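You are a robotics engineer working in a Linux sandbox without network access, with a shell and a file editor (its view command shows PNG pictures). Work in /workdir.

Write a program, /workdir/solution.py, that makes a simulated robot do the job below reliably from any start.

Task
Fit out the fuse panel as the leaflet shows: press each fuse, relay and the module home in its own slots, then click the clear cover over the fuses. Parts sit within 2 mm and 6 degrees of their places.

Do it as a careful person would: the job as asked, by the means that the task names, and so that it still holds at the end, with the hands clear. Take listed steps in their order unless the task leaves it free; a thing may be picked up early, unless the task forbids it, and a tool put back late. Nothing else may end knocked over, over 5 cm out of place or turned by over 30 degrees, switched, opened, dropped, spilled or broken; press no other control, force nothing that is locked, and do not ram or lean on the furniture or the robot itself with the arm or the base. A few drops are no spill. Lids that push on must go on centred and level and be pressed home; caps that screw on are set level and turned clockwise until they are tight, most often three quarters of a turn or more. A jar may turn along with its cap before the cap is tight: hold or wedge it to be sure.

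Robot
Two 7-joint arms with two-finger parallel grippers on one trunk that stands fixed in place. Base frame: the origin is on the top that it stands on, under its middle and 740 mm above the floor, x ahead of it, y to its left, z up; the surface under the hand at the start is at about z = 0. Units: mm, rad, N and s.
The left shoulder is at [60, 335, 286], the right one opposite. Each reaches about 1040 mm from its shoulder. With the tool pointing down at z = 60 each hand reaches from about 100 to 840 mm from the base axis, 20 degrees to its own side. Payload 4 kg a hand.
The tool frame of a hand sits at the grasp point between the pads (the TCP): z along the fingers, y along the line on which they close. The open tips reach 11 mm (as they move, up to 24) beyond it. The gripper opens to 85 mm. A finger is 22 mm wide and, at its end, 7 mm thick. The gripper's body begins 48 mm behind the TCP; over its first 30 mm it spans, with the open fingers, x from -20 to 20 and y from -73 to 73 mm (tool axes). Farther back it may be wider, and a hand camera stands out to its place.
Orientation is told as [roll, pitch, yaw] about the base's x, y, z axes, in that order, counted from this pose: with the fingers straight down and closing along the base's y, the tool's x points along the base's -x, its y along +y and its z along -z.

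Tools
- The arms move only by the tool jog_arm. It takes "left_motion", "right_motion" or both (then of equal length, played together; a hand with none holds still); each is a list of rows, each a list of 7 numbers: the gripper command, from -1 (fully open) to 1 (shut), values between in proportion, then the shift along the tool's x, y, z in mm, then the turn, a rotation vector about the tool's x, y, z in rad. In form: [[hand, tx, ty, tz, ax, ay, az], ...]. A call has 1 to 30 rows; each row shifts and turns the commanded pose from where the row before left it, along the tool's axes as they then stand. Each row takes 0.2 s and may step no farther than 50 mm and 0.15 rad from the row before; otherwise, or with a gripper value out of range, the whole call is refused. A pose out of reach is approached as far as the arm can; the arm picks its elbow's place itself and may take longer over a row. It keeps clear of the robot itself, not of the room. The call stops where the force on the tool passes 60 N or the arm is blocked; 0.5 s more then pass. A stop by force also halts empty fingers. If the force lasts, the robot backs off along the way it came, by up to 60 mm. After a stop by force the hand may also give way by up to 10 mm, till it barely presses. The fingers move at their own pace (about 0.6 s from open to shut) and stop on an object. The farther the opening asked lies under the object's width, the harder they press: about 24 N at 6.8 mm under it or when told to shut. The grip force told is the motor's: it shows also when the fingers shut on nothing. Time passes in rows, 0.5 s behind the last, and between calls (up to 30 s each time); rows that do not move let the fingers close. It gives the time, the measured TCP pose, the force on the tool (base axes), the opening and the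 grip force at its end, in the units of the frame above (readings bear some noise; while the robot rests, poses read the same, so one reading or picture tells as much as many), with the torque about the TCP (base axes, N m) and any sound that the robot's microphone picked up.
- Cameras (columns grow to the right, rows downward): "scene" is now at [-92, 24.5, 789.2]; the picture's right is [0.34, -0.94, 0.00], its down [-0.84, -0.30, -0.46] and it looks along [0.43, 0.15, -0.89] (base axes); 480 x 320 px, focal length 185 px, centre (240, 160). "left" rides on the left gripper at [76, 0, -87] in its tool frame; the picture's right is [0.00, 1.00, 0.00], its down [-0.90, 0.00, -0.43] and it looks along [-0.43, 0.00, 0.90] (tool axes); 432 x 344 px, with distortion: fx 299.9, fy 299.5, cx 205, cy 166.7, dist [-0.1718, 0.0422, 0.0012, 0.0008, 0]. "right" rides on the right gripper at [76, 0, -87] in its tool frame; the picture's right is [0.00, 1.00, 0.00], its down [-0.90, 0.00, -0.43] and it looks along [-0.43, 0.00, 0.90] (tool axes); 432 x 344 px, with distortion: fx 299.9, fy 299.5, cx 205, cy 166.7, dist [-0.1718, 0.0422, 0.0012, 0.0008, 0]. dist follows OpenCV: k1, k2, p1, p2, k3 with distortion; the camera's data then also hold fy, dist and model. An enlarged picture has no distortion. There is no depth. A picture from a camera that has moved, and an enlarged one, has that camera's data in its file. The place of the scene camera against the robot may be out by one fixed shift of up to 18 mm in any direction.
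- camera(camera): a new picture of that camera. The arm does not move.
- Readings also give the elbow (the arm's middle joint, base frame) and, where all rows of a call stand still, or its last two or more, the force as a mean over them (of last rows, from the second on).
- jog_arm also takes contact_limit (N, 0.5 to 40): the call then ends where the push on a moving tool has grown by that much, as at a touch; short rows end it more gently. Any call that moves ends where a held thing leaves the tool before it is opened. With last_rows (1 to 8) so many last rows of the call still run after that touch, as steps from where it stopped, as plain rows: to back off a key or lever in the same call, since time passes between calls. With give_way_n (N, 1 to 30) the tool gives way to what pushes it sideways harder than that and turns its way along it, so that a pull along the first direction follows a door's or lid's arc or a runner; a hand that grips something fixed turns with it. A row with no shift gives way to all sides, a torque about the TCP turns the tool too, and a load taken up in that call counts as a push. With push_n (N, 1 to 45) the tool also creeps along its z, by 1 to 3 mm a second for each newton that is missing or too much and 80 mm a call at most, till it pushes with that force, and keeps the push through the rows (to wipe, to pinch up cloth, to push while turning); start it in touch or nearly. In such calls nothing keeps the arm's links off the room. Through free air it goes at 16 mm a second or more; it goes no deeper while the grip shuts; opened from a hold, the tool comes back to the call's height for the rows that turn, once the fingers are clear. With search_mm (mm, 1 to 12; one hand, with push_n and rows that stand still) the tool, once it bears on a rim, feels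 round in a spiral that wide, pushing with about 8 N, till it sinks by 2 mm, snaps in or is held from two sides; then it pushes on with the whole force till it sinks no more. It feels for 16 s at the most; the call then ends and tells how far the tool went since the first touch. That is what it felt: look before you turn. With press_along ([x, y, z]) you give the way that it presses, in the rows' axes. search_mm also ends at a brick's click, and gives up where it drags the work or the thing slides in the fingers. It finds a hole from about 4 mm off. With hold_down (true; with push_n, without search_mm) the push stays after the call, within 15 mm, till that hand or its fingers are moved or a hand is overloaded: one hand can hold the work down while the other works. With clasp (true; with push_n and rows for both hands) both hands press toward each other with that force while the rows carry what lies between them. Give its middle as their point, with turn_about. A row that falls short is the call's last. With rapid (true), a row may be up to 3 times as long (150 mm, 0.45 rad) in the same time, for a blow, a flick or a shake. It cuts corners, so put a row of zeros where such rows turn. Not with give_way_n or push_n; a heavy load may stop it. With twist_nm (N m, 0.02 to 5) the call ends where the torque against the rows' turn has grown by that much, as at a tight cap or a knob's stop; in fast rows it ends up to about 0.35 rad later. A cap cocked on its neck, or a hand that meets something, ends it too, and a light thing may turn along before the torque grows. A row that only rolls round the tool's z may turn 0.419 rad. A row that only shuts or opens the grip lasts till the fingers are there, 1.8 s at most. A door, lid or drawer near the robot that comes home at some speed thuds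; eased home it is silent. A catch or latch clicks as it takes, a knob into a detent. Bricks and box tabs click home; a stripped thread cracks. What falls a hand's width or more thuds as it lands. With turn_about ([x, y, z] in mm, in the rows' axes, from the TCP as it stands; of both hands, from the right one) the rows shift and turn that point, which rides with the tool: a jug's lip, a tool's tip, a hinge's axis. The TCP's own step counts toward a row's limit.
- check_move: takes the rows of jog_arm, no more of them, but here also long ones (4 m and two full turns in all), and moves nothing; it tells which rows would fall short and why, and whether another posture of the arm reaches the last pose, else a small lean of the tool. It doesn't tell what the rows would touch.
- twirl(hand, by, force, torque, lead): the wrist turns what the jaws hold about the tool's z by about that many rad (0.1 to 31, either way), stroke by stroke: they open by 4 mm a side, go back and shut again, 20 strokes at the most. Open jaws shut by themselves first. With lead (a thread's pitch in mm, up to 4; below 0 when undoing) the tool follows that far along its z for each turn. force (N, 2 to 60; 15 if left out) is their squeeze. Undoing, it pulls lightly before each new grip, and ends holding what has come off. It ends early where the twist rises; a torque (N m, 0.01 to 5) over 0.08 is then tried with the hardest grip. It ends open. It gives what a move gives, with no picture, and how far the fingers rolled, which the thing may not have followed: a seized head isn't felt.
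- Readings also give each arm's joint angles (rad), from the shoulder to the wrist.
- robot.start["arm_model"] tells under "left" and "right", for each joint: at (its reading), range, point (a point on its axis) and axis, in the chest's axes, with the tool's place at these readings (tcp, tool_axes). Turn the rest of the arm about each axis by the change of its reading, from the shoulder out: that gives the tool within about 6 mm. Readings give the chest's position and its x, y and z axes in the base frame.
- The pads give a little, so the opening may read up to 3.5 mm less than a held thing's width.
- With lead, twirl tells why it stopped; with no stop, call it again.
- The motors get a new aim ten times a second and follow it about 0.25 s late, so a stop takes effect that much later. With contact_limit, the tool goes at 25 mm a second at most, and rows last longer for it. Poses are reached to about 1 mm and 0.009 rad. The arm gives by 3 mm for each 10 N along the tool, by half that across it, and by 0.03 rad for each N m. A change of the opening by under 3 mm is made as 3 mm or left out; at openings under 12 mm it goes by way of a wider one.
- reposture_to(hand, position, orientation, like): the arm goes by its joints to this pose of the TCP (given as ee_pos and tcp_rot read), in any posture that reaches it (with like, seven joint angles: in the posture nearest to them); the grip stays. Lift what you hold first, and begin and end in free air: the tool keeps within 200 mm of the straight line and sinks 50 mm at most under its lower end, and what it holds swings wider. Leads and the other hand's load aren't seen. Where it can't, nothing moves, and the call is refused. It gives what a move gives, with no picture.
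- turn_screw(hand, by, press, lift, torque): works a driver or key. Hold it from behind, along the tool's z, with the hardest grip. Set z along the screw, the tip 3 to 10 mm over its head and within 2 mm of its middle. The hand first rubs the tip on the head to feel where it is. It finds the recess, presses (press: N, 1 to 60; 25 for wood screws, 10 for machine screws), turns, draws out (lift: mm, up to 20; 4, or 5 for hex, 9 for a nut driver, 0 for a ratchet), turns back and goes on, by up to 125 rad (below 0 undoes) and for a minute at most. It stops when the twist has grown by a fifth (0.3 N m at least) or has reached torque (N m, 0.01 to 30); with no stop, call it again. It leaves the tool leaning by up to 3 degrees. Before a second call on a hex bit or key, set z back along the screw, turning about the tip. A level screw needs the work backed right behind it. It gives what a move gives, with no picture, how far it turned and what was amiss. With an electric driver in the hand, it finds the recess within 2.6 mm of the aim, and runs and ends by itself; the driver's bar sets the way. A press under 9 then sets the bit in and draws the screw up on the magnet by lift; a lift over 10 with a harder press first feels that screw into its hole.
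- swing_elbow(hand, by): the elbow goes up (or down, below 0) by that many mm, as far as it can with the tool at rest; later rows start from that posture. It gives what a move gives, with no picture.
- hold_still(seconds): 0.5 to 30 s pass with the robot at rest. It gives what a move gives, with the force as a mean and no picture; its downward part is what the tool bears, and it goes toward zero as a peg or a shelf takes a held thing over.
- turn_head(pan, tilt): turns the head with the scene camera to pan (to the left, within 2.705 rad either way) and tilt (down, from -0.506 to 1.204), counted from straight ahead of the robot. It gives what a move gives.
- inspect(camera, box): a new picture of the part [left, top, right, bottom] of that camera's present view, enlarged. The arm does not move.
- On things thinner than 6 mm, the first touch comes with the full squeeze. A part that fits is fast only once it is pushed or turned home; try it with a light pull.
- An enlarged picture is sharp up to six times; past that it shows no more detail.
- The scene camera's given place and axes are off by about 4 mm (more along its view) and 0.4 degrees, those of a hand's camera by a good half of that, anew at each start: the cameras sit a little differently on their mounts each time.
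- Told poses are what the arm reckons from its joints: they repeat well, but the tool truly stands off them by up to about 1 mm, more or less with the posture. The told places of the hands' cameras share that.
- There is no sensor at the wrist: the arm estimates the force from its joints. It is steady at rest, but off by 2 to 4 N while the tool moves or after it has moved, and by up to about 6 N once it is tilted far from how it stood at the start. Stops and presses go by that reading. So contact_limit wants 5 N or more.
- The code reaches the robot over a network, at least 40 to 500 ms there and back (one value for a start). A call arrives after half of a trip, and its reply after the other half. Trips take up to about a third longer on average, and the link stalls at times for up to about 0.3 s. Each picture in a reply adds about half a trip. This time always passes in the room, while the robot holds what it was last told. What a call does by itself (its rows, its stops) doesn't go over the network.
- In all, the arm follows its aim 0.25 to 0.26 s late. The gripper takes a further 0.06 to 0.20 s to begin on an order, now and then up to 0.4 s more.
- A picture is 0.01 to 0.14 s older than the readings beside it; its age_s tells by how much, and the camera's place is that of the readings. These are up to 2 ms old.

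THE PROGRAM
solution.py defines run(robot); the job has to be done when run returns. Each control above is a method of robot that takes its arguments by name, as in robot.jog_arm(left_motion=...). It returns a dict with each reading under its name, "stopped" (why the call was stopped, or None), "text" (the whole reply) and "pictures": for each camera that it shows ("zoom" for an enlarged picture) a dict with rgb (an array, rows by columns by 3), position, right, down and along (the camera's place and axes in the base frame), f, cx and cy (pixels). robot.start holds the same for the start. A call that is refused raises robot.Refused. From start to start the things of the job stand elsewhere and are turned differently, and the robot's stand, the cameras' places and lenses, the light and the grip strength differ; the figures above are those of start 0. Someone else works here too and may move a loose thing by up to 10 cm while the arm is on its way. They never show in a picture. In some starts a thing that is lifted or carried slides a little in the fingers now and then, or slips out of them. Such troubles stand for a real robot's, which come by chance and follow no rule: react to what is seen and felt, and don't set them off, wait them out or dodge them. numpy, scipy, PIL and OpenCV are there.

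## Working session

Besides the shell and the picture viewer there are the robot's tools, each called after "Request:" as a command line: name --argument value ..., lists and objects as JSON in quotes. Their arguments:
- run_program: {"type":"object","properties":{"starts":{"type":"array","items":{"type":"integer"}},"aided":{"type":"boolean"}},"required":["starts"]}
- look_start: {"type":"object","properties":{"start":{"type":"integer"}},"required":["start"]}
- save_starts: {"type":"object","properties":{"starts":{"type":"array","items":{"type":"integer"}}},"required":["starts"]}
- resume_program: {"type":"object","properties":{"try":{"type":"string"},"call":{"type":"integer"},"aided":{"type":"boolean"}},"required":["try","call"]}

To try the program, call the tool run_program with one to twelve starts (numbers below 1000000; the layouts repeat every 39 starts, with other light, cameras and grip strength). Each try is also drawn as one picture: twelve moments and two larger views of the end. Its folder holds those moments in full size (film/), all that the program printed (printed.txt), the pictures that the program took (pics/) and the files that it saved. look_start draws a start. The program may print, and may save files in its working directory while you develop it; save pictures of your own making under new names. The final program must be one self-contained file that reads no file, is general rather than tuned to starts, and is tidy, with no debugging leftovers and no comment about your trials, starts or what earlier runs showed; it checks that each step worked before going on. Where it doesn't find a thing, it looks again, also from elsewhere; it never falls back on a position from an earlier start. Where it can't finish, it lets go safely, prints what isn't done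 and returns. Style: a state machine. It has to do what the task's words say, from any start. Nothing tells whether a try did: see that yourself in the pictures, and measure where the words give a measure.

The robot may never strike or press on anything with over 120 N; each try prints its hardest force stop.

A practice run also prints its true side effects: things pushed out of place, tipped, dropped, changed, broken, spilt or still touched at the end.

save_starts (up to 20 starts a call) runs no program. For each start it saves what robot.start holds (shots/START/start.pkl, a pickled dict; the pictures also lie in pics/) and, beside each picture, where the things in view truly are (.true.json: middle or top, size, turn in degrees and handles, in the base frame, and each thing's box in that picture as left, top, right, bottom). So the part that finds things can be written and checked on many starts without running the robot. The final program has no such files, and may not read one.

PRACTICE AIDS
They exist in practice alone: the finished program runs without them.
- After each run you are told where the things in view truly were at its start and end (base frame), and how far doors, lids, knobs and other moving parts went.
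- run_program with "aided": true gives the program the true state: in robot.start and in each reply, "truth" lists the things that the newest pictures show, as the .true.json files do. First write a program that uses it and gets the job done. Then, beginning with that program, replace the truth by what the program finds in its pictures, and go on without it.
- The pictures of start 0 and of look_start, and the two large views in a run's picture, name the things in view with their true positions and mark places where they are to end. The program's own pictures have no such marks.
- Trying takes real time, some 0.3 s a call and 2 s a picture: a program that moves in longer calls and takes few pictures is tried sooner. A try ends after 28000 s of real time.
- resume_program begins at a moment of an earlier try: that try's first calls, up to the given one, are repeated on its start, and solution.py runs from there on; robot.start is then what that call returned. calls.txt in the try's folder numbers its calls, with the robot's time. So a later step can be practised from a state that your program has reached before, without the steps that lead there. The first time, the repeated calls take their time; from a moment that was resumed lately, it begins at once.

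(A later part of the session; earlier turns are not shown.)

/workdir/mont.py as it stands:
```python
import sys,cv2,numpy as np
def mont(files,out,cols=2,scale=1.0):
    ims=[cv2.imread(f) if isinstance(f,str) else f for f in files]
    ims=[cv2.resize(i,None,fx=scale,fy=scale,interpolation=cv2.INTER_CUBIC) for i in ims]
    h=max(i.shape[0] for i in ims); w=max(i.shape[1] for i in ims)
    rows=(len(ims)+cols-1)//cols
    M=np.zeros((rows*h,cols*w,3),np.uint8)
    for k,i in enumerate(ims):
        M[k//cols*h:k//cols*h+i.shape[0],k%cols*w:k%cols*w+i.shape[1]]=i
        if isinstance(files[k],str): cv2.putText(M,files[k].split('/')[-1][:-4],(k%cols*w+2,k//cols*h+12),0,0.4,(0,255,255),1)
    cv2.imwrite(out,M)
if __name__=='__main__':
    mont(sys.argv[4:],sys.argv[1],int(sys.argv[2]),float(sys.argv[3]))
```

View /workdir/v/a.png

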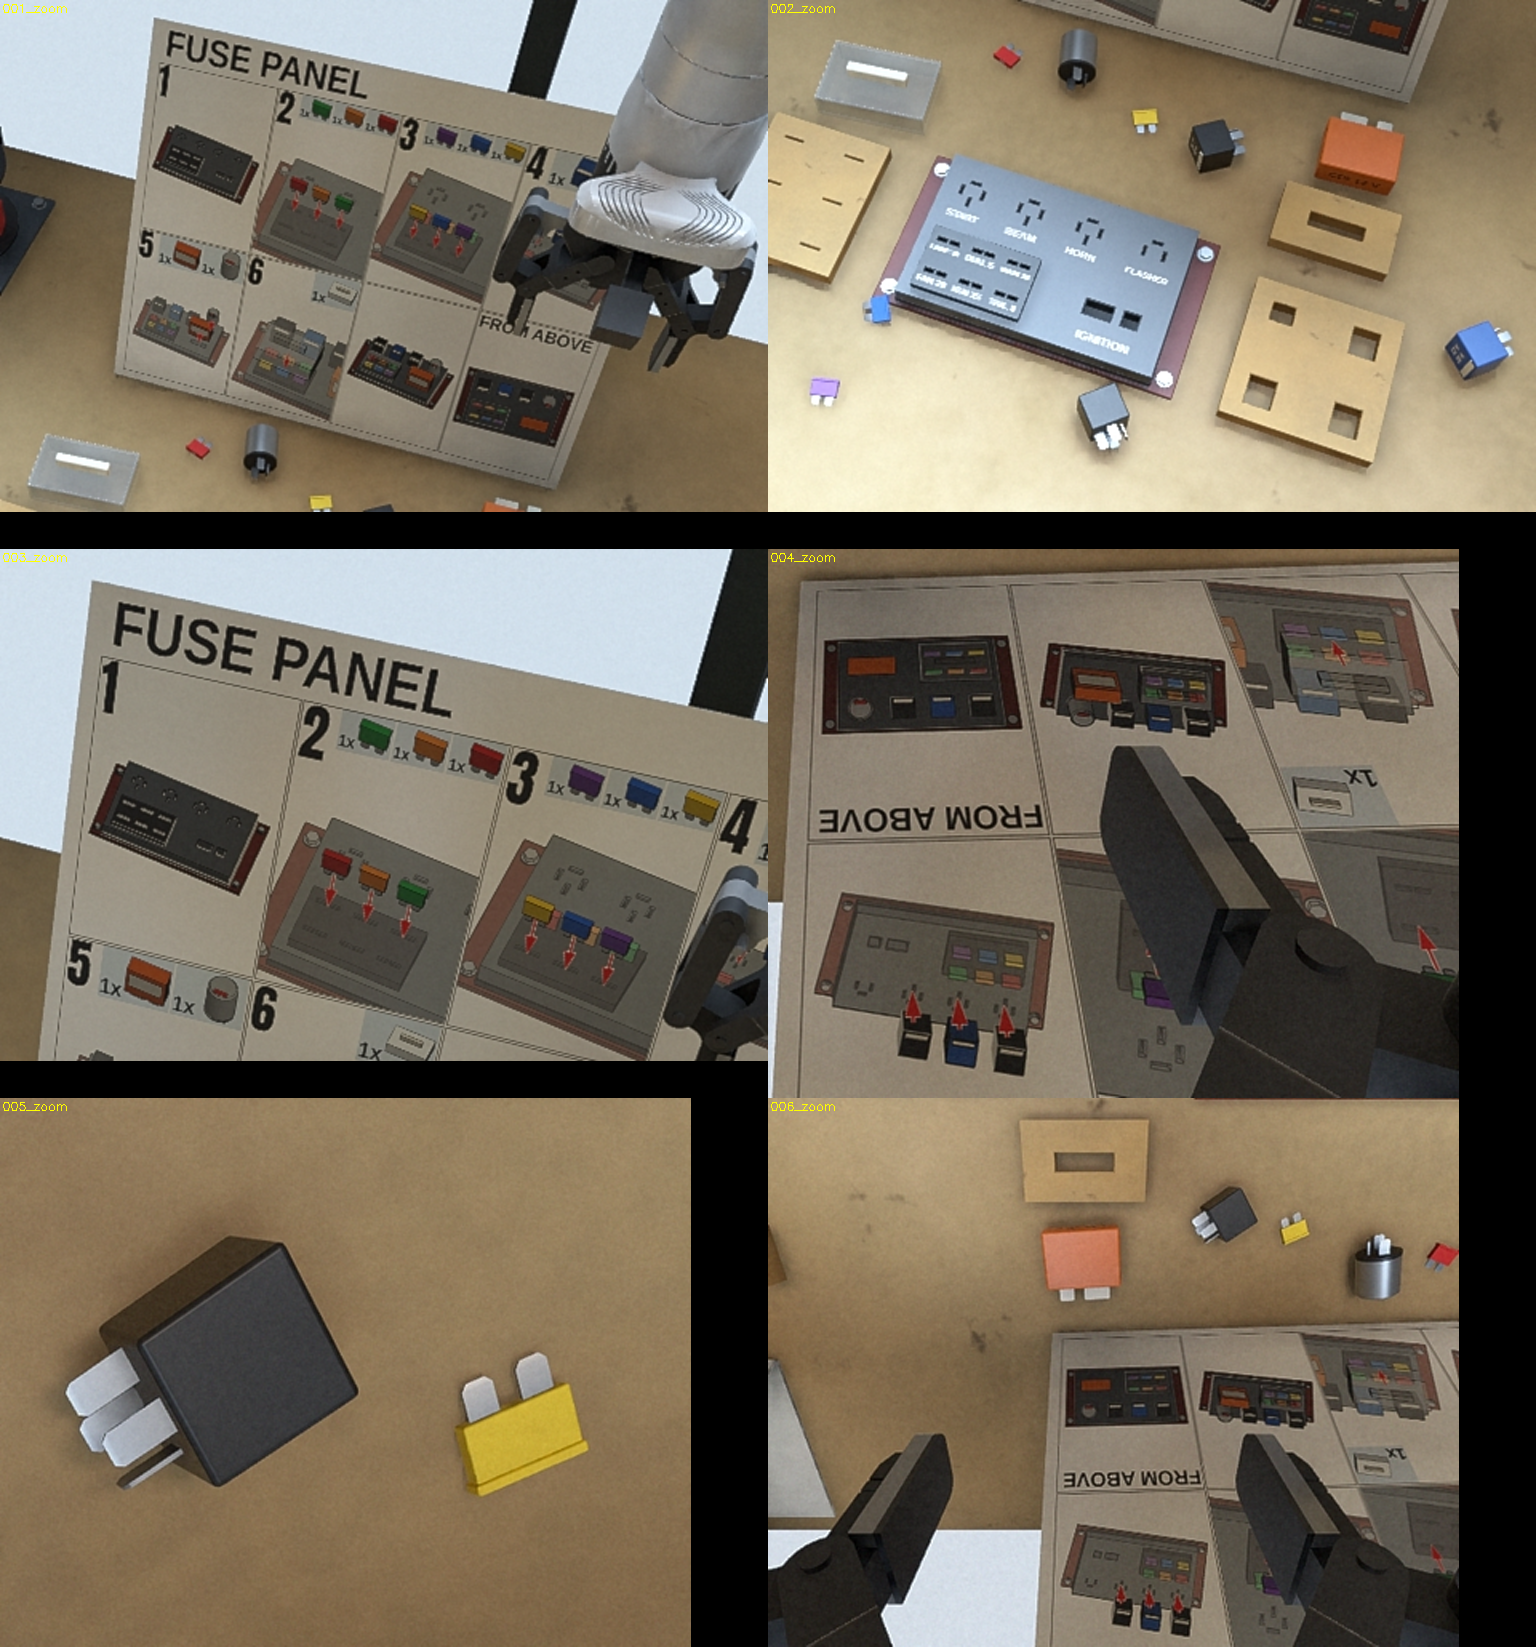

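View /workdir/runs/003_start0/film.png

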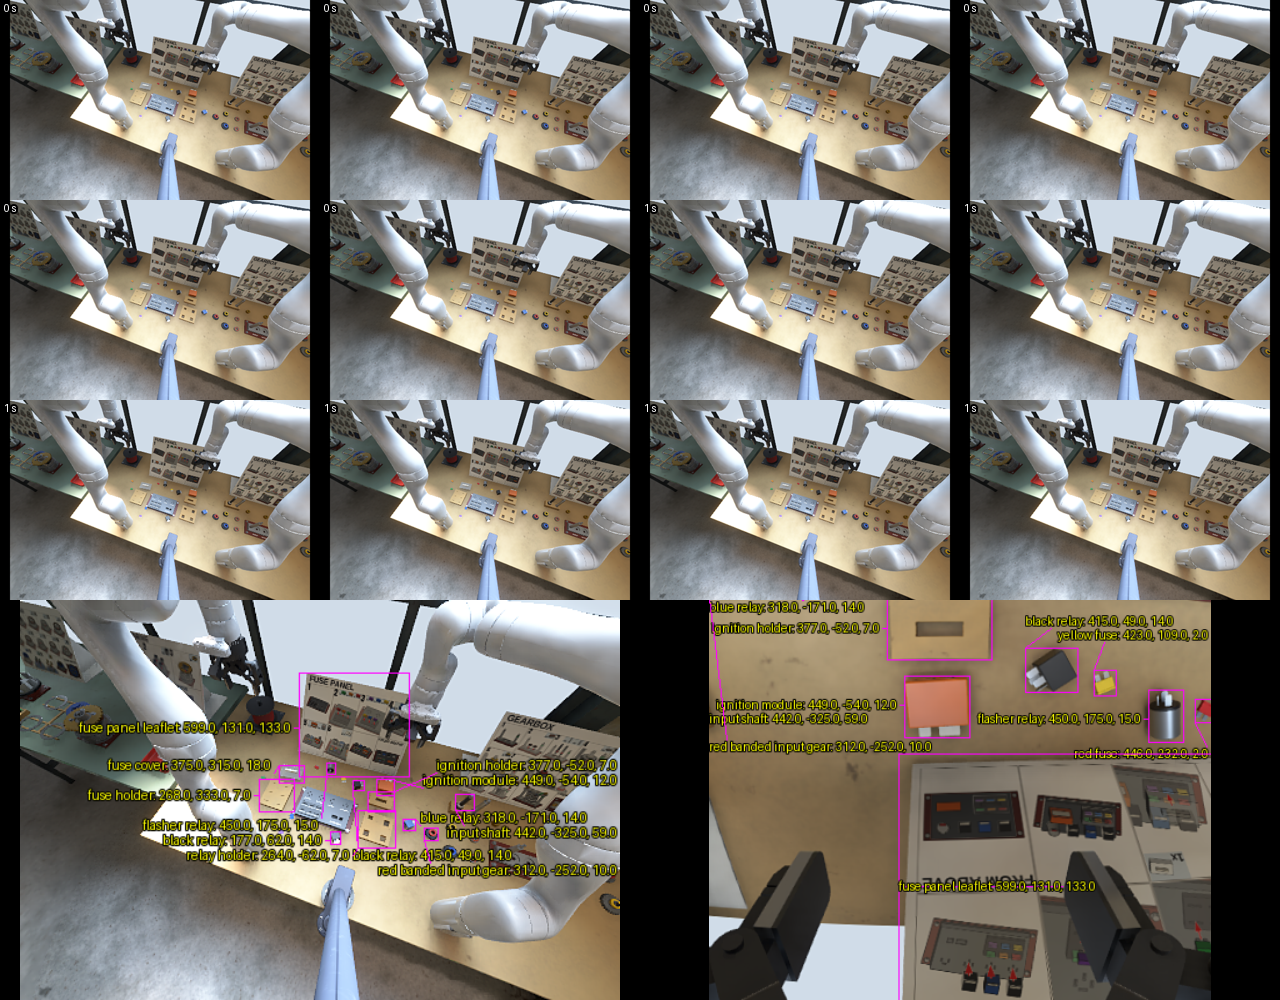

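```bash
cd /workdir; cat > dev.py <<'E'
import numpy as np, pickle, cv2
from scipy.spatial.transform import Rotation as Rot
R0=np.diag([-1.,1,-1])
def rpy2R(r): return Rot.from_euler('xyz',r).as_matrix()@R0
def R2rpy(R): return Rot.from_matrix(R@R0).as_euler('xyz')
def rv(v): return Rot.from_rotvec(v).as_matrix()
CAM_P=np.array([76.,0,-87]); CAM_R=np.array([[0,1,0],[-.9025,0,-.4306],[-.4306,0,.9025]])
class Bot:
    def __init__(s,robot):
        s.r=robot; s.st=dict(robot.start); s.grip={'left':-1,'right':-1}; s.log=[]; s.intr={h:robot.start['pictures'].get(h) for h in('left','right')}
    def up(s,r):
        s.st.update({k:v for k,v in r.items() if k!='pictures'}); s.last=r; return r
    def pose(s,h): return np.array(s.st[h+'_ee_pos'],float),rpy2R(s.st[h+'_tcp_rot'])
    def rows(s,h,p,R,g,step=40,astep=.14,n=None):
        p0,Ra=s.pose(h); w=Rot.from_matrix(Ra.T@R).as_rotvec(); d=np.array(p,float)-p0
        n=n or max(1,int(np.ceil(max(np.linalg.norm(d)/step,np.linalg.norm(w)/astep))))
        return [[float(g)]+[float(x) for x in (Ra@rv(w*k/n)).T@d/n]+[float(x) for x in w/n] for k in range(n)]
    def move(s,h,p,R=None,g=None,step=40,**kw):
        if R is None: R=s.pose(h)[1]
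        if g is not None: s.grip[h]=g
        rows=s.rows(h,p,R,s.grip[h],step)
        for i in range(0,len(rows),30):
            r=s.up(s.r.jog_arm(**{h+'_motion':rows[i:i+30]},**kw))
            if r['stopped']: print('STOP',r['stopped']); break
        q,Q=s.pose(h)
        print('move',h,np.round(p,1),'err',np.round(q-p,2),np.round(Rot.from_matrix(Q@R.T).as_rotvec(),4),'F',r[h+'_ft_force'],'w',r[h+'_grip_width'],'q',r[h+'_joint angles'],'t',r['time_s'])
        return r
    def zoom(s,h,X,half):
        p,R=s.pose(h); c=CAM_R@(R.T@(np.array(X,float)-p)-CAM_P)
        x,y=c[:2]/c[2]; r2=x*x+y*y; k=1-.1718*r2+.0422*r2*r2
        u,v=205+300*x*k,166.7+300*y*k; a=300*half/c[2]
        box=[int(round(t)) for t in (u-a,v-a*.8,u+a,v+a*.8)]
        try: r=s.r.inspect(camera=h,box=box)
        except s.r.Refused as e: print('refused',box,e); return None
        pic=r['pictures']['zoom']; s.log.append(dict(pic=pic,hand=h,pose=s.pose(h),truth=r.get('truth'),box=box)); return pic
    def lookfrom(s,h,X,dist,az,tilt,step=40):
        R=Rot.from_euler('z',az).as_matrix()@rpy2R([0,tilt,0])
        c=np.array(X,float)-R@CAM_R[2]*dist
        return s.move(h,c-R@CAM_P,R,step=step)
    def save(s): pickle.dump(s.log,open('log.pkl','wb'))
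E
cat > solution.py <<'E'
import sys,os; sys.path.insert(0,'/workdir')
from dev import *
def run(robot):
    print(os.getcwd(), [m for m in dir(robot) if not m.startswith('_')])
    b=Bot(robot)
    b.move('right',[400,-300,300])
    b.move('left',[330,135,250],rpy2R([0,0,0]))
    b.lookfrom('left',[265,135,20],300,0,0.445)
    r=robot.camera(camera='left'); print(r['text'])
    b.zoom('left',[265,135,20],135)
    b.lookfrom('left',[250,190,20],220,0,0.445)
    b.zoom('left',[245,180,20],55)
    b.zoom('left',[300,195,20],36)
    b.zoom('left',[300,115,20],50)
    b.zoom('left',[245,90,20],40)
    b.zoom('left',[225,235,5],30)
    b.lookfrom('left',[265,135,20],260,0,-0.3)
    b.zoom('left',[265,135,20],125)
    b.zoom('left',[245,180,20],55)
    b.zoom('left',[245,90,20],50)
    b.zoom('left',[177,62,14],35)
    b.lookfrom('left',[375,315,18],220,0,0.445)
    b.zoom('left',[375,315,18],55)
    b.zoom('left',[323,419,2],20)
    b.lookfrom('left',[375,315,18],240,0,-.35)
    b.zoom('left',[375,315,18],55)
    b.zoom('left',[446,232,2],22)
    b.zoom('left',[450,175,15],35)
    b.zoom('left',[268,333,7],75)
    b.save()
E
```

```text
(no output)
```

Request:
run_program --starts '[0]' --aided true

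```text
start 0: the program ran to its end; ended at 18 s after 24 calls; force stops 0; side effects: none; picture: runs/004_start0/film.png
truly, at the start (base frame, mm): red fuse middle [446.0, 232.0, 2.0], turned -110.0 degrees; orange fuse middle [389.0, 449.0, 2.0], turned 73.0 degrees; green fuse middle [323.0, 419.0, 2.0], turned -74.0 degrees; yellow fuse middle [423.0, 109.0, 2.0], turned 114.0 degrees; black relay middle [415.0, 49.0, 14.0], turned -55.0 degrees; blue relay middle [318.0, -171.0, 14.0], turned -49.0 degrees; black relay middle [177.0, 62.0, 14.0], turned -139.0 degrees; flasher relay middle [450.0, 175.0, 15.0], turned -73.0 degrees; ignition module middle [449.0, -54.0, 12.0], turned -87.0 degrees; fuse cover middle [375.0, 315.0, 18.0], turned -84.0 degrees; ignition holder middle [377.0, -52.0, 7.0], turned -90.0 degrees; fuse panel leaflet middle [599.0, 131.0, 133.0], turned -88.0 degrees; relay holder middle [264.0, -62.0, 7.0], turned -90.0 degrees; input shaft middle [442.0, -325.0, 59.0], turned -90.0 degrees; red banded input gear middle [312.0, -252.0, 10.0], turned -90.0 degrees; yellow banded input gear middle [357.0, -317.0, 10.0], turned -90.0 degrees
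truly, at the end (base frame, mm): red fuse middle [446.0, 232.0, 2.0], turned -110.0 degrees; green fuse middle [323.0, 419.0, 2.0], turned -74.0 degrees; yellow fuse middle [423.0, 109.0, 2.0], turned 114.0 degrees; blue fuse middle [202.0, 245.0, 4.0], turned 28.0 degrees; purple fuse middle [132.0, 255.0, 2.0], turned 104.0 degrees; black relay middle [415.0, 49.0, 14.0], turned -55.0 degrees; blue relay middle [318.0, -171.0, 14.0], turned -49.0 degrees; black relay middle [177.0, 62.0, 14.0], turned -139.0 degrees; flasher relay middle [450.0, 175.0, 15.0], turned -73.0 degrees; ignition module middle [449.0, -54.0, 12.0], turned -87.0 degrees; fuse cover middle [375.0, 315.0, 18.0], turned -84.0 degrees; fuse holder middle [268.0, 333.0, 7.0], turned -90.0 degrees; input shaft middle [442.0, -325.0, 59.0], turned -90.0 degrees; output shaft middle [442.0, -379.0, 59.0], turned -90.0 degrees; shaft block middle [442.0, -352.0, 12.0], turned -90.0 degrees; yellow banded input gear middle [357.0, -317.0, 10.0], turned -90.0 degrees
/workdir/runs/004_start0 ['Refused', 'start']
move right [ 400 -300  300] err [0.9 1.2 0.1] [0. 0. 0.] F [-2.3, 0.3, -1.5] w 85.2 q [-0.112, 0.108, -0.222, 1.772, 0.024, 1.264, 3.025] t 2.7
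move left [330 135 250] err [-0.9 -0.7  0.1] [ 0.005 -0.005 -0.002] F [1.0, 0.9, 1.3] w 85.2 q [1.737, 0.719, 1.847, 1.948, -0.688, 1.454, -2.855] t 6.4
move left [296.1 135.  208.7] err [ 0.2   0.6  -0.15] [-0.0063  0.007   0.003 ] F [-0.4, 0.7, 0.5] w 85.2 q [1.318, 0.796, 1.443, 1.831, -0.679, 1.728, -2.796] t 7.9
taken
move left [281.1 190.  128.7] err [-0.41  0.5  -0.05] [-0.     0.003  0.003] F [0.1, 0.4, 1.0] w 85.2 q [1.204, 0.878, 1.363, 2.053, -0.731, 1.492, -2.58] t 9.3
move left [187.  135.  150.4] err [0.38 0.4  0.07] [ 0.    -0.011  0.   ] F [1.1, 2.5, -0.1] w 85.2 q [2.468, 1.023, 2.133, 2.524, -0.873, 1.103, -2.972] t 12.1
move left [406.1 315.  126.7] err [ 0.99 -0.9  -1.35] [-0.0027  0.009  -0.0097] F [1.2, 0.7, 0.6] w 85.2 q [0.702, 0.962, 1.216, 1.707, -0.656, 1.538, -2.417] t 15.4
move left [304.9 315.  130.4] err [19.83 -1.4  -1.07] [-0.0004  0.156   0.005 ] F [-0.2, 1.7, 2.4] w 85.2 q [1.295, 0.492, 1.676, 2.531, -0.951, 0.702, -2.039] t 17.3
refused [109, -79, 365, 126] -79 is not a number from 0 to 344
```

```bash
cd /workdir; cat runs/004_start0/printed.txt | tail -3; ls runs/004_start0 runs/004_start0/pics | grep -v json; python3 mont.py v/a.png 3 1.4 $(ls runs/004_start0/pics/*zoom*.png | head -9);  python3 mont.py v/b.png 3 1.4 $(ls runs/004_start0/pics/*zoom*.png | tail -n +10)
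```

```text
move left [406.1 315.  126.7] err [ 0.99 -0.9  -1.35] [-0.0027  0.009  -0.0097] F [1.2, 0.7, 0.6] w 85.2 q [0.702, 0.962, 1.216, 1.707, -0.656, 1.538, -2.417] t 15.4
move left [304.9 315.  130.4] err [19.83 -1.4  -1.07] [-0.0004  0.156   0.005 ] F [-0.2, 1.7, 2.4] w 85.2 q [1.295, 0.492, 1.676, 2.531, -0.951, 0.702, -2.039] t 17.3
refused [109, -79, 365, 126] -79 is not a number from 0 to 344
runs/004_start0:
calls.txt
film
film.png
log.pkl
pics
printed.txt
solution.py

runs/004_start0/pics:
000_left.png
000_right.png
000_scene.png
005_left.png
006_zoom.png
008_zoom.png
009_zoom.png
010_zoom.png
011_zoom.png
012_zoom.png
015_zoom.png
016_zoom.png
017_zoom.png
018_zoom.png
020_zoom.png
021_zoom.png
024_zoom.png
025_zoom.png
026_zoom.png
```

View /workdir/v/a.png

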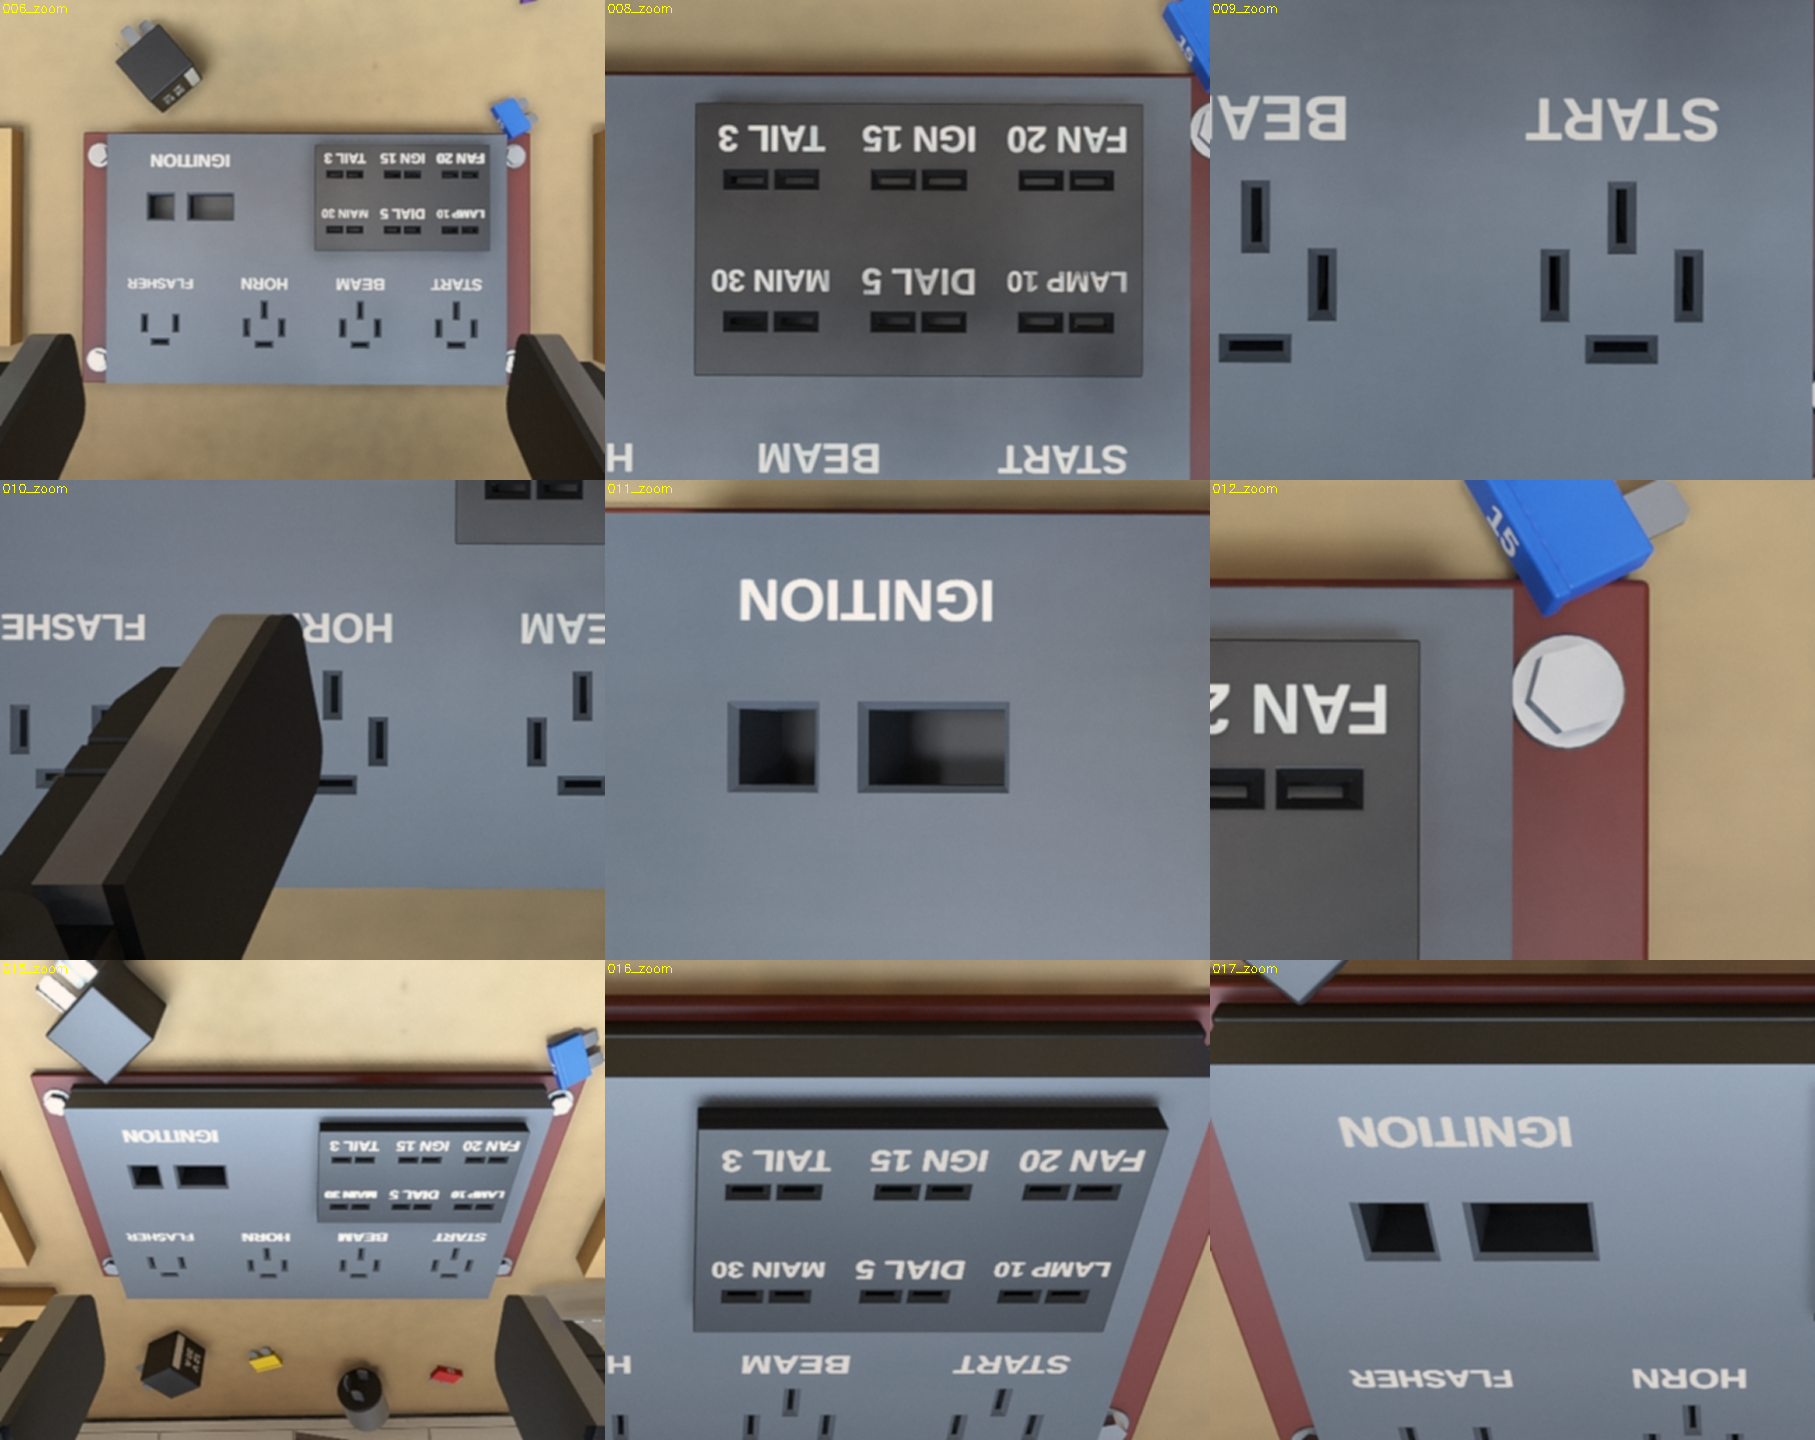

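View /workdir/v/b.png

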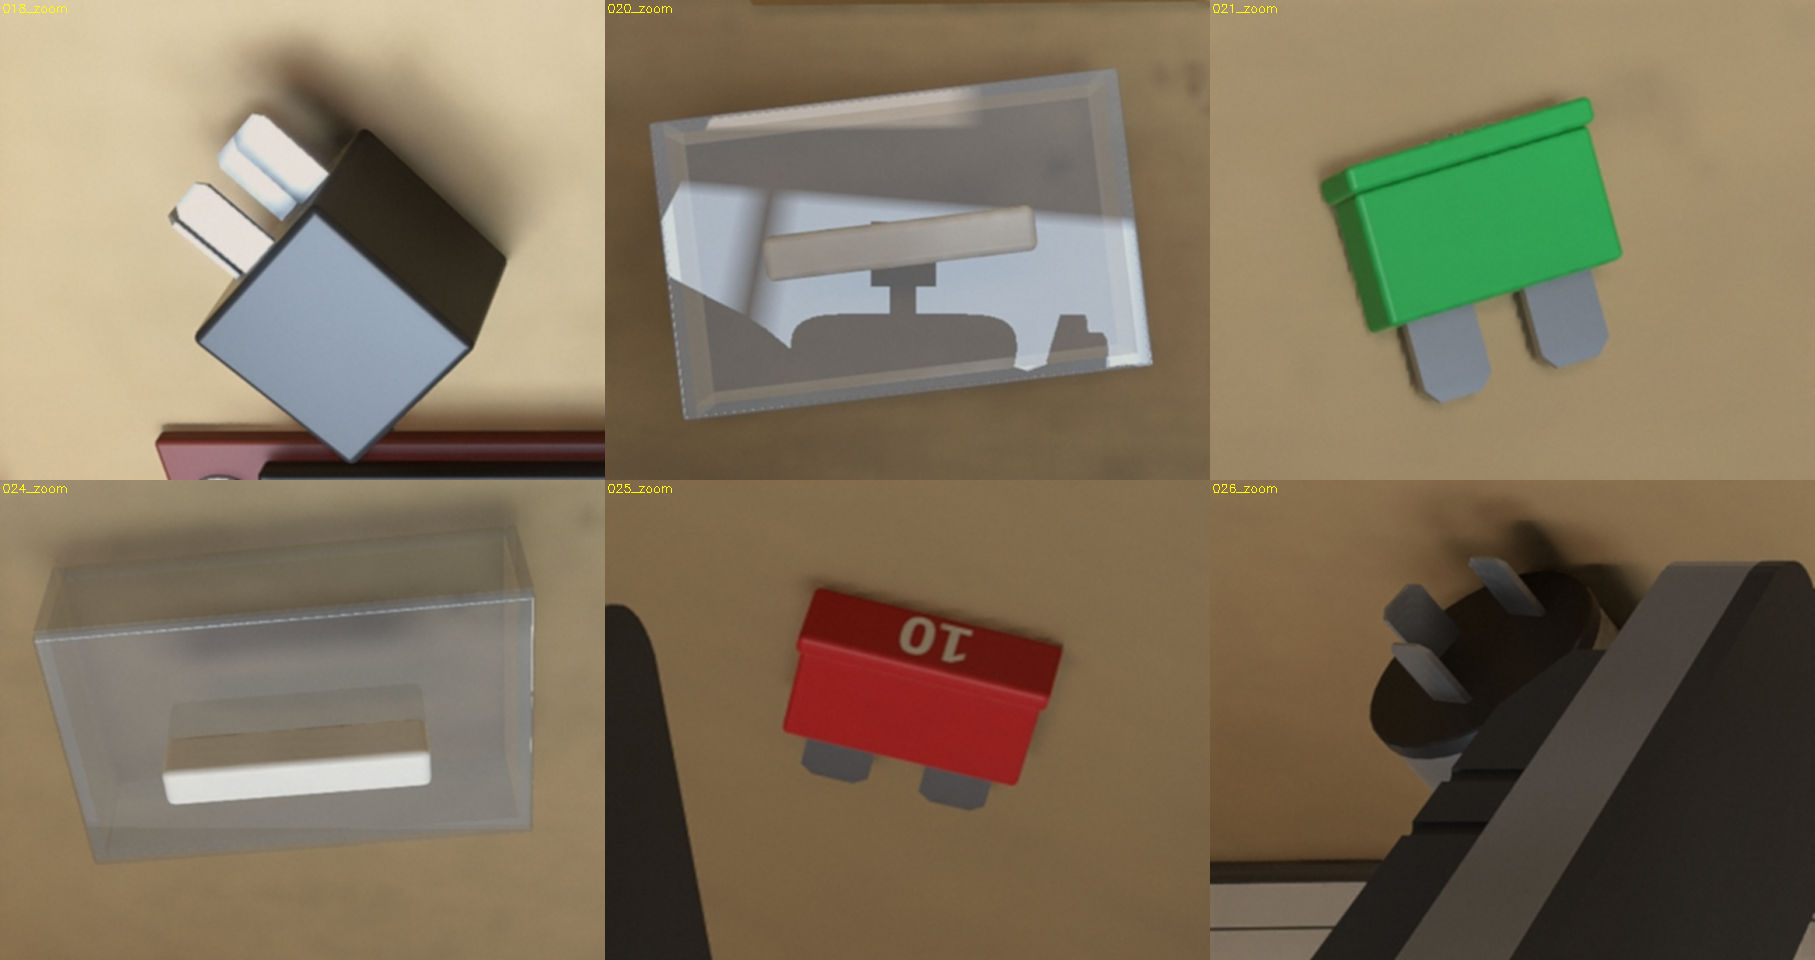

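```bash
cd /workdir; cat > solution.py <<'E'
import sys,os; sys.path.insert(0,'/workdir')
from dev import *
def run(robot):
    b=Bot(robot)
    T={t['name']:t for t in robot.start['truth']}
    if 'relay holder' in T: P=np.array(T['relay holder']['centre'])+[0,197,0]
    else: P=np.array([264,135,7.])
    b.up(robot.jog_arm(left_motion=b.rows('left',[420,max(P[1]+380,350),330],R0,-1,n=12),right_motion=b.rows('right',[420,min(P[1]-400,-330),330],R0,-1,n=12)))
    r=robot.turn_head(pan=float(np.arctan2(P[1],P[0]+100)),tilt=1.15)
    print(r['text'][-200:], r['pictures'].keys())
    s=robot.camera(camera='scene')['pictures']['scene']
    def z(X,a):
        d=np.array(X)-s['position']; u=s['cx']+s['f']*d@s['right']/(d@s['along']); v=s['cy']+s['f']*d@s['down']/(d@s['along'])
        r=robot.inspect(camera='scene',box=[int(u-a),int(v-a*2/3),int(u+a),int(v+a*2/3)])
        b.log.append(dict(pic=r['pictures']['zoom'],truth=r['truth']))
    z(P+[20,0,0],95); z(P,40)
    if 'fuse panel leaflet' in T: z(np.array(T['fuse panel leaflet']['centre'])-[40,0,0],55)
    b.save()
E
```

```text
(no output)
```

Request:
run_program --starts '[3,4,7,12,14,16]' --aided true

```text
start 3: the program ran to its end; ended at 7 s after 5 calls; force stops 0; side effects: none; picture: runs/005_start3/film.png
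truly, at the start (base frame, mm): orange fuse middle [413.0, 431.0, 2.0], turned 16.0 degrees; green fuse middle [231.0, 226.0, 8.0], turned 25.0 degrees; purple fuse middle [374.0, 574.0, 2.0], turned -71.0 degrees; black relay middle [444.0, 160.0, 14.0], turned 45.0 degrees; blue relay middle [429.0, 257.0, 14.0], turned -146.0 degrees; black relay middle [441.0, 95.0, 14.0], turned 78.0 degrees; flasher relay middle [142.0, 115.0, 15.0], turned 77.0 degrees; ignition module middle [429.0, 342.0, 12.0], turned 102.0 degrees; fuse cover middle [430.0, 602.0, 18.0], turned 114.0 degrees; input shaft middle [442.0, -125.0, 59.0], turned -90.0 degrees; red banded input gear middle [312.0, -52.0, 10.0], turned -90.0 degrees; ignition holder middle [377.0, 148.0, 7.0], turned -90.0 degrees; yellow banded input gear middle [357.0, -117.0, 10.0], turned -90.0 degrees; output shaft middle [442.0, -179.0, 59.0], turned -90.0 degrees; relay holder middle [264.0, 138.0, 7.0], turned -90.0 degrees; shaft block middle [442.0, -152.0, 12.0], turned -90.0 degrees
truly, at the end (base frame, mm): orange fuse middle [413.0, 431.0, 2.0], turned 16.0 degrees; green fuse middle [231.0, 226.0, 8.0], turned 25.0 degrees; purple fuse middle [374.0, 574.0, 2.0], turned -71.0 degrees; black relay middle [444.0, 160.0, 14.0], turned 45.0 degrees; blue relay middle [429.0, 257.0, 14.0], turned -146.0 degrees; black relay middle [441.0, 95.0, 14.0], turned 78.0 degrees; flasher relay middle [142.0, 115.0, 15.0], turned 77.0 degrees; ignition module middle [429.0, 342.0, 12.0], turned 102.0 degrees; fuse cover middle [430.0, 602.0, 18.0], turned 114.0 degrees; output shaft middle [442.0, -179.0, 59.0], turned -90.0 degrees; gearbox leaflet middle [631.0, -342.0, 133.0], turned -90.0 degrees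; large knurled nut middle [432.0, -267.0, 8.0], turned -180.0 degrees; input shaft middle [442.0, -125.0, 59.0], turned -90.0 degrees; ball bearing middle [347.0, -197.0, 5.0], turned -90.0 degrees; shaft block middle [442.0, -152.0, 12.0], turned -90.0 degrees; white banded output gear middle [372.0, -517.0, 10.0], turned -90.0 degrees
 -0.501, 1.639, 0.075, 1.368, 3.06]
right_elbow: [114.1, -361.1, 701.9]
chest position: [0.0, 0.1, 285.8]
chest axes: [[1.0, 0.0, 0.0], [0.0, 1.0, 0.0], [0.0, 0.0, 1.0]]
head pan, tilt: [0.745, 1.148] dict_keys([])

start 4: the program ran to its end; ended at 5 s after 6 calls; force stops 0; side effects: none; picture: runs/005_start4/film.png
truly, at the start (base frame, mm): red fuse middle [358.0, 293.0, 2.0], turned -28.0 degrees; green fuse middle [250.0, 204.0, 6.0], turned -128.0 degrees; purple fuse middle [87.0, 96.0, 2.0], turned 67.0 degrees; black relay middle [84.0, -39.0, 14.0], turned 50.0 degrees; blue relay middle [327.0, -190.0, 14.0], turned -87.0 degrees; black relay middle [55.0, -142.0, 14.0], turned 51.0 degrees; flasher relay middle [401.0, 3.0, 15.0], turned -115.0 degrees; ignition module middle [317.0, 77.0, 12.0], turned 85.0 degrees; fuse cover middle [350.0, 193.0, 18.0], turned 73.0 degrees; ignition holder middle [327.0, -102.0, 7.0], turned -90.0 degrees; relay holder middle [214.0, -112.0, 7.0], turned -90.0 degrees; fuse panel leaflet middle [552.0, 135.0, 133.0], turned -88.0 degrees; input shaft middle [392.0, -375.0, 59.0], turned -90.0 degrees; red banded input gear middle [262.0, -302.0, 10.0], turned -90.0 degrees; fuse holder middle [218.0, 283.0, 7.0], turned -90.0 degrees
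truly, at the end (base frame, mm): red fuse middle [358.0, 293.0, 2.0], turned -28.0 degrees; orange fuse middle [73.0, 271.0, 2.0], turned 16.0 degrees; blue fuse middle [33.0, 79.0, 2.0], turned -146.0 degrees; purple fuse middle [87.0, 96.0, 2.0], turned 67.0 degrees; black relay middle [84.0, -39.0, 14.0], turned 50.0 degrees; blue relay middle [327.0, -190.0, 14.0], turned -87.0 degrees; black relay middle [55.0, -142.0, 14.0], turned 51.0 degrees; flasher relay middle [401.0, 3.0, 15.0], turned -115.0 degrees; ignition module middle [317.0, 77.0, 12.0], turned 85.0 degrees; fuse cover middle [350.0, 193.0, 18.0], turned 73.0 degrees; input shaft middle [392.0, -375.0, 59.0], turned -90.0 degrees; output shaft middle [392.0, -429.0, 59.0], turned -90.0 degrees; shaft block middle [392.0, -402.0, 12.0], turned -90.0 degrees; yellow banded input gear middle [307.0, -367.0, 10.0], turned -90.0 degrees; red banded input gear middle [262.0, -302.0, 10.0], turned -90.0 degrees; ball bearing middle [297.0, -447.0, 5.0], turned -90.0 degrees
-0.518, 1.637, 0.079, 1.368, 3.056]
right_elbow: [114.1, -363.0, 702.0]
chest position: [-0.2, 0.0, 285.8]
chest axes: [[1.0, 0.0, 0.0], [0.0, 1.0, 0.0], [0.0, 0.0, 1.0]]
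head pan, tilt: [0.265, 1.15] dict_keys([])

start 7: the program ran to its end; ended at 5 s after 5 calls; force stops 0; side effects: none; picture: runs/005_start7/film.png
truly, at the start (base frame, mm): red fuse middle [224.0, 126.0, 2.0], turned -45.0 degrees; orange fuse middle [367.0, -267.0, 2.0], turned -171.0 degrees; green fuse middle [372.0, 16.0, 2.0], turned -52.0 degrees; yellow fuse middle [379.0, -85.0, 2.0], turned -142.0 degrees; blue fuse middle [21.0, -140.0, 2.0], turned 3.0 degrees; black relay middle [83.0, -219.0, 14.0], turned -76.0 degrees; blue relay middle [406.0, -223.0, 14.0], turned 90.0 degrees; black relay middle [311.0, -219.0, 14.0], turned 22.0 degrees; flasher relay middle [304.0, -286.0, 15.0], turned -151.0 degrees; ignition module middle [314.0, -401.0, 31.0], turned -86.0 degrees; fuse cover middle [371.0, 114.0, 18.0], turned 18.0 degrees; ignition holder middle [314.0, -401.0, 7.0], turned -86.0 degrees; input shaft middle [392.0, -675.0, 59.0], turned -90.0 degrees; red banded input gear middle [262.0, -602.0, 10.0], turned -90.0 degrees; output shaft middle [392.0, -729.0, 59.0], turned -90.0 degrees; relay holder middle [214.0, -412.0, 7.0], turned -90.0 degrees
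truly, at the end (base frame, mm): red fuse middle [224.0, 126.0, 2.0], turned -45.0 degrees; orange fuse middle [367.0, -267.0, 2.0], turned -171.0 degrees; green fuse middle [372.0, 16.0, 2.0], turned -52.0 degrees; yellow fuse middle [379.0, -85.0, 2.0], turned -142.0 degrees; blue fuse middle [21.0, -140.0, 2.0], turned 3.0 degrees; purple fuse middle [194.0, -98.0, 6.0], turned 2.0 degrees; black relay middle [83.0, -219.0, 14.0], turned -76.0 degrees; blue relay middle [406.0, -223.0, 14.0], turned 90.0 degrees; black relay middle [311.0, -219.0, 14.0], turned 22.0 degrees; flasher relay middle [304.0, -286.0, 15.0], turned -151.0 degrees; ignition module middle [314.0, -401.0, 31.0], turned -86.0 degrees; fuse cover middle [371.0, 114.0, 18.0], turned 18.0 degrees; input shaft middle [392.0, -675.0, 59.0], turned -90.0 degrees; output shaft middle [392.0, -729.0, 59.0], turned -90.0 degrees; shaft block middle [392.0, -702.0, 12.0], turned -90.0 degrees; yellow banded input gear middle [307.0, -667.0, 10.0], turned -90.0 degrees
724, 1.361, -0.262, 1.477, -2.229]
right_elbow: [223.1, -371.1, 672.0]
chest position: [0.1, -0.0, 285.8]
chest axes: [[1.0, 0.0, 0.0], [0.0, 1.0, 0.0], [0.0, 0.0, 1.0]]
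head pan, tilt: [-0.599, 1.15] dict_keys([])

start 12: the program ran to its end; ended at 6 s after 6 calls; force stops 0; side effects: none; picture: runs/005_start12/film.png
truly, at the start (base frame, mm): red fuse middle [360.0, 403.0, 2.0], turned -168.0 degrees; orange fuse middle [307.0, 234.0, 2.0], turned 170.0 degrees; blue fuse middle [291.0, 73.0, 6.0], turned 100.0 degrees; purple fuse middle [324.0, 288.0, 2.0], turned 171.0 degrees; black relay middle [360.0, 103.0, 14.0], turned 163.0 degrees; blue relay middle [65.0, -102.0, 14.0], turned -110.0 degrees; black relay middle [129.0, -108.0, 14.0], turned 1.0 degrees; flasher relay middle [314.0, 195.0, 15.0], turned -25.0 degrees; ignition module middle [396.0, 179.0, 12.0], turned 132.0 degrees; fuse panel leaflet middle [545.0, 110.0, 133.0], turned -89.0 degrees; ignition holder middle [327.0, -2.0, 7.0], turned -90.0 degrees; relay holder middle [214.0, -12.0, 7.0], turned -90.0 degrees; red banded input gear middle [262.0, -202.0, 10.0], turned -90.0 degrees; input shaft middle [392.0, -275.0, 59.0], turned -90.0 degrees; fuse holder middle [218.0, 383.0, 7.0], turned -90.0 degrees; yellow banded input gear middle [307.0, -267.0, 10.0], turned -90.0 degrees
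truly, at the end (base frame, mm): red fuse middle [360.0, 403.0, 2.0], turned -168.0 degrees; black relay middle [360.0, 103.0, 14.0], turned 163.0 degrees; blue relay middle [65.0, -102.0, 14.0], turned -110.0 degrees; black relay middle [129.0, -108.0, 14.0], turned 1.0 degrees; flasher relay middle [314.0, 195.0, 15.0], turned -25.0 degrees; ignition module middle [396.0, 179.0, 12.0], turned 132.0 degrees; output shaft middle [392.0, -329.0, 59.0], turned -90.0 degrees; input shaft middle [392.0, -275.0, 59.0], turned -90.0 degrees; shaft block middle [392.0, -302.0, 12.0], turned -90.0 degrees; gearbox leaflet middle [581.0, -492.0, 133.0], turned -90.0 degrees; large knurled nut middle [382.0, -417.0, 8.0], turned 180.0 degrees; yellow banded input gear middle [307.0, -267.0, 10.0], turned -90.0 degrees; ball bearing middle [297.0, -347.0, 5.0], turned -90.0 degrees; ball bearing middle [222.0, -347.0, 5.0], turned -90.0 degrees; red banded input gear middle [262.0, -202.0, 10.0], turned -90.0 degrees; blue banded input gear middle [217.0, -272.0, 10.0], turned -90.0 degrees
-0.508, 1.635, 0.077, 1.372, 3.06]
right_elbow: [113.9, -361.9, 702.1]
chest position: [-0.0, -0.1, 285.7]
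chest axes: [[1.0, 0.0, 0.0], [0.0, 1.0, 0.0], [0.0, 0.0, 1.0]]
head pan, tilt: [0.532, 1.15] dict_keys([])

start 14: the program ran to its end; ended at 6 s after 6 calls; force stops 0; side effects: none; picture: runs/005_start14/film.png
truly, at the start (base frame, mm): red fuse middle [395.0, 453.0, 2.0], turned 115.0 degrees; orange fuse middle [466.0, 290.0, 2.0], turned 121.0 degrees; green fuse middle [485.0, 224.0, 2.0], turned -10.0 degrees; blue fuse middle [246.0, 92.0, 18.0], turned 90.0 degrees; black relay middle [174.0, -184.0, 14.0], turned -169.0 degrees; blue relay middle [430.0, 33.0, 14.0], turned 37.0 degrees; black relay middle [381.0, 157.0, 14.0], turned 143.0 degrees; flasher relay middle [372.0, 65.0, 15.0], turned -176.0 degrees; ignition module middle [461.0, 149.0, 12.0], turned 99.0 degrees; fuse cover middle [390.0, 266.0, 18.0], turned 45.0 degrees; ignition holder middle [377.0, -52.0, 7.0], turned -90.0 degrees; relay holder middle [264.0, -62.0, 7.0], turned -90.0 degrees; fuse panel leaflet middle [623.0, 168.0, 133.0], turned -94.0 degrees; red banded input gear middle [312.0, -252.0, 10.0], turned -90.0 degrees; fuse holder middle [268.0, 333.0, 7.0], turned -90.0 degrees; input shaft middle [442.0, -325.0, 59.0], turned -90.0 degrees
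truly, at the end (base frame, mm): red fuse middle [395.0, 453.0, 2.0], turned 115.0 degrees; orange fuse middle [466.0, 290.0, 2.0], turned 121.0 degrees; green fuse middle [485.0, 224.0, 2.0], turned -10.0 degrees; black relay middle [174.0, -184.0, 14.0], turned -169.0 degrees; blue relay middle [430.0, 33.0, 14.0], turned 37.0 degrees; black relay middle [381.0, 157.0, 14.0], turned 143.0 degrees; flasher relay middle [372.0, 65.0, 15.0], turned -176.0 degrees; ignition module middle [461.0, 149.0, 12.0], turned 99.0 degrees; fuse cover middle [390.0, 266.0, 18.0], turned 45.0 degrees; output shaft middle [442.0, -379.0, 59.0], turned -90.0 degrees; input shaft middle [442.0, -325.0, 59.0], turned -90.0 degrees; shaft block middle [442.0, -352.0, 12.0], turned -90.0 degrees; yellow banded input gear middle [357.0, -317.0, 10.0], turned -90.0 degrees; ball bearing middle [347.0, -397.0, 5.0], turned -90.0 degrees; red banded input gear middle [312.0, -252.0, 10.0], turned -90.0 degrees; large knurled nut middle [432.0, -467.0, 8.0], turned 180.0 degrees
.504, 1.635, 0.077, 1.368, 3.058]
right_elbow: [113.8, -361.9, 702.1]
chest position: [-0.0, -0.0, 285.9]
chest axes: [[1.0, 0.0, 0.0], [0.0, 1.0, 0.0], [0.0, 0.0, 1.0]]
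head pan, tilt: [0.353, 1.148] dict_keys([])

start 16: the program ran to its end; ended at 5 s after 6 calls; force stops 0; side effects: none; picture: runs/005_start16/film.png
truly, at the start (base frame, mm): red fuse middle [302.0, 130.0, 8.0], turned 16.0 degrees; orange fuse middle [498.0, 261.0, 2.0], turned -117.0 degrees; blue fuse middle [381.0, 304.0, 2.0], turned -137.0 degrees; purple fuse middle [363.0, 423.0, 2.0], turned -26.0 degrees; black relay middle [466.0, 174.0, 14.0], turned -88.0 degrees; blue relay middle [455.0, 106.0, 14.0], turned 74.0 degrees; black relay middle [95.0, 102.0, 14.0], turned 77.0 degrees; flasher relay middle [470.0, 319.0, 15.0], turned -54.0 degrees; ignition module middle [387.0, 250.0, 12.0], turned -175.0 degrees; ignition holder middle [377.0, 48.0, 7.0], turned -90.0 degrees; relay holder middle [264.0, 38.0, 7.0], turned -90.0 degrees; red banded input gear middle [312.0, -152.0, 10.0], turned -90.0 degrees; input shaft middle [442.0, -225.0, 59.0], turned -90.0 degrees; fuse holder middle [268.0, 433.0, 7.0], turned -90.0 degrees; fuse panel leaflet middle [622.0, 195.0, 133.0], turned -92.0 degrees; yellow banded input gear middle [357.0, -217.0, 10.0], turned -90.0 degrees
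truly, at the end (base frame, mm): orange fuse middle [498.0, 261.0, 2.0], turned -117.0 degrees; blue fuse middle [381.0, 304.0, 2.0], turned -137.0 degrees; purple fuse middle [363.0, 423.0, 2.0], turned -26.0 degrees; black relay middle [466.0, 174.0, 14.0], turned -88.0 degrees; blue relay middle [455.0, 106.0, 14.0], turned 74.0 degrees; black relay middle [95.0, 102.0, 14.0], turned 77.0 degrees; flasher relay middle [470.0, 319.0, 15.0], turned -54.0 degrees; ignition module middle [387.0, 250.0, 12.0], turned -175.0 degrees; output shaft middle [442.0, -279.0, 59.0], turned -90.0 degrees; input shaft middle [442.0, -225.0, 59.0], turned -90.0 degrees; large knurled nut middle [432.0, -367.0, 8.0], turned 180.0 degrees; shaft block middle [442.0, -252.0, 12.0], turned -90.0 degrees; ball bearing middle [347.0, -297.0, 5.0], turned -90.0 degrees; gearbox leaflet middle [631.0, -442.0, 133.0], turned -90.0 degrees; yellow banded input gear middle [357.0, -217.0, 10.0], turned -90.0 degrees; ball bearing middle [272.0, -297.0, 5.0], turned -90.0 degrees
-0.496, 1.639, 0.073, 1.368, 3.061]
right_elbow: [112.9, -361.1, 702.1]
chest position: [0.1, -0.1, 285.9]
chest axes: [[1.0, 0.0, 0.0], [0.0, 1.0, 0.0], [0.0, 0.0, 1.0]]
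head pan, tilt: [0.571, 1.15] dict_keys([])
```

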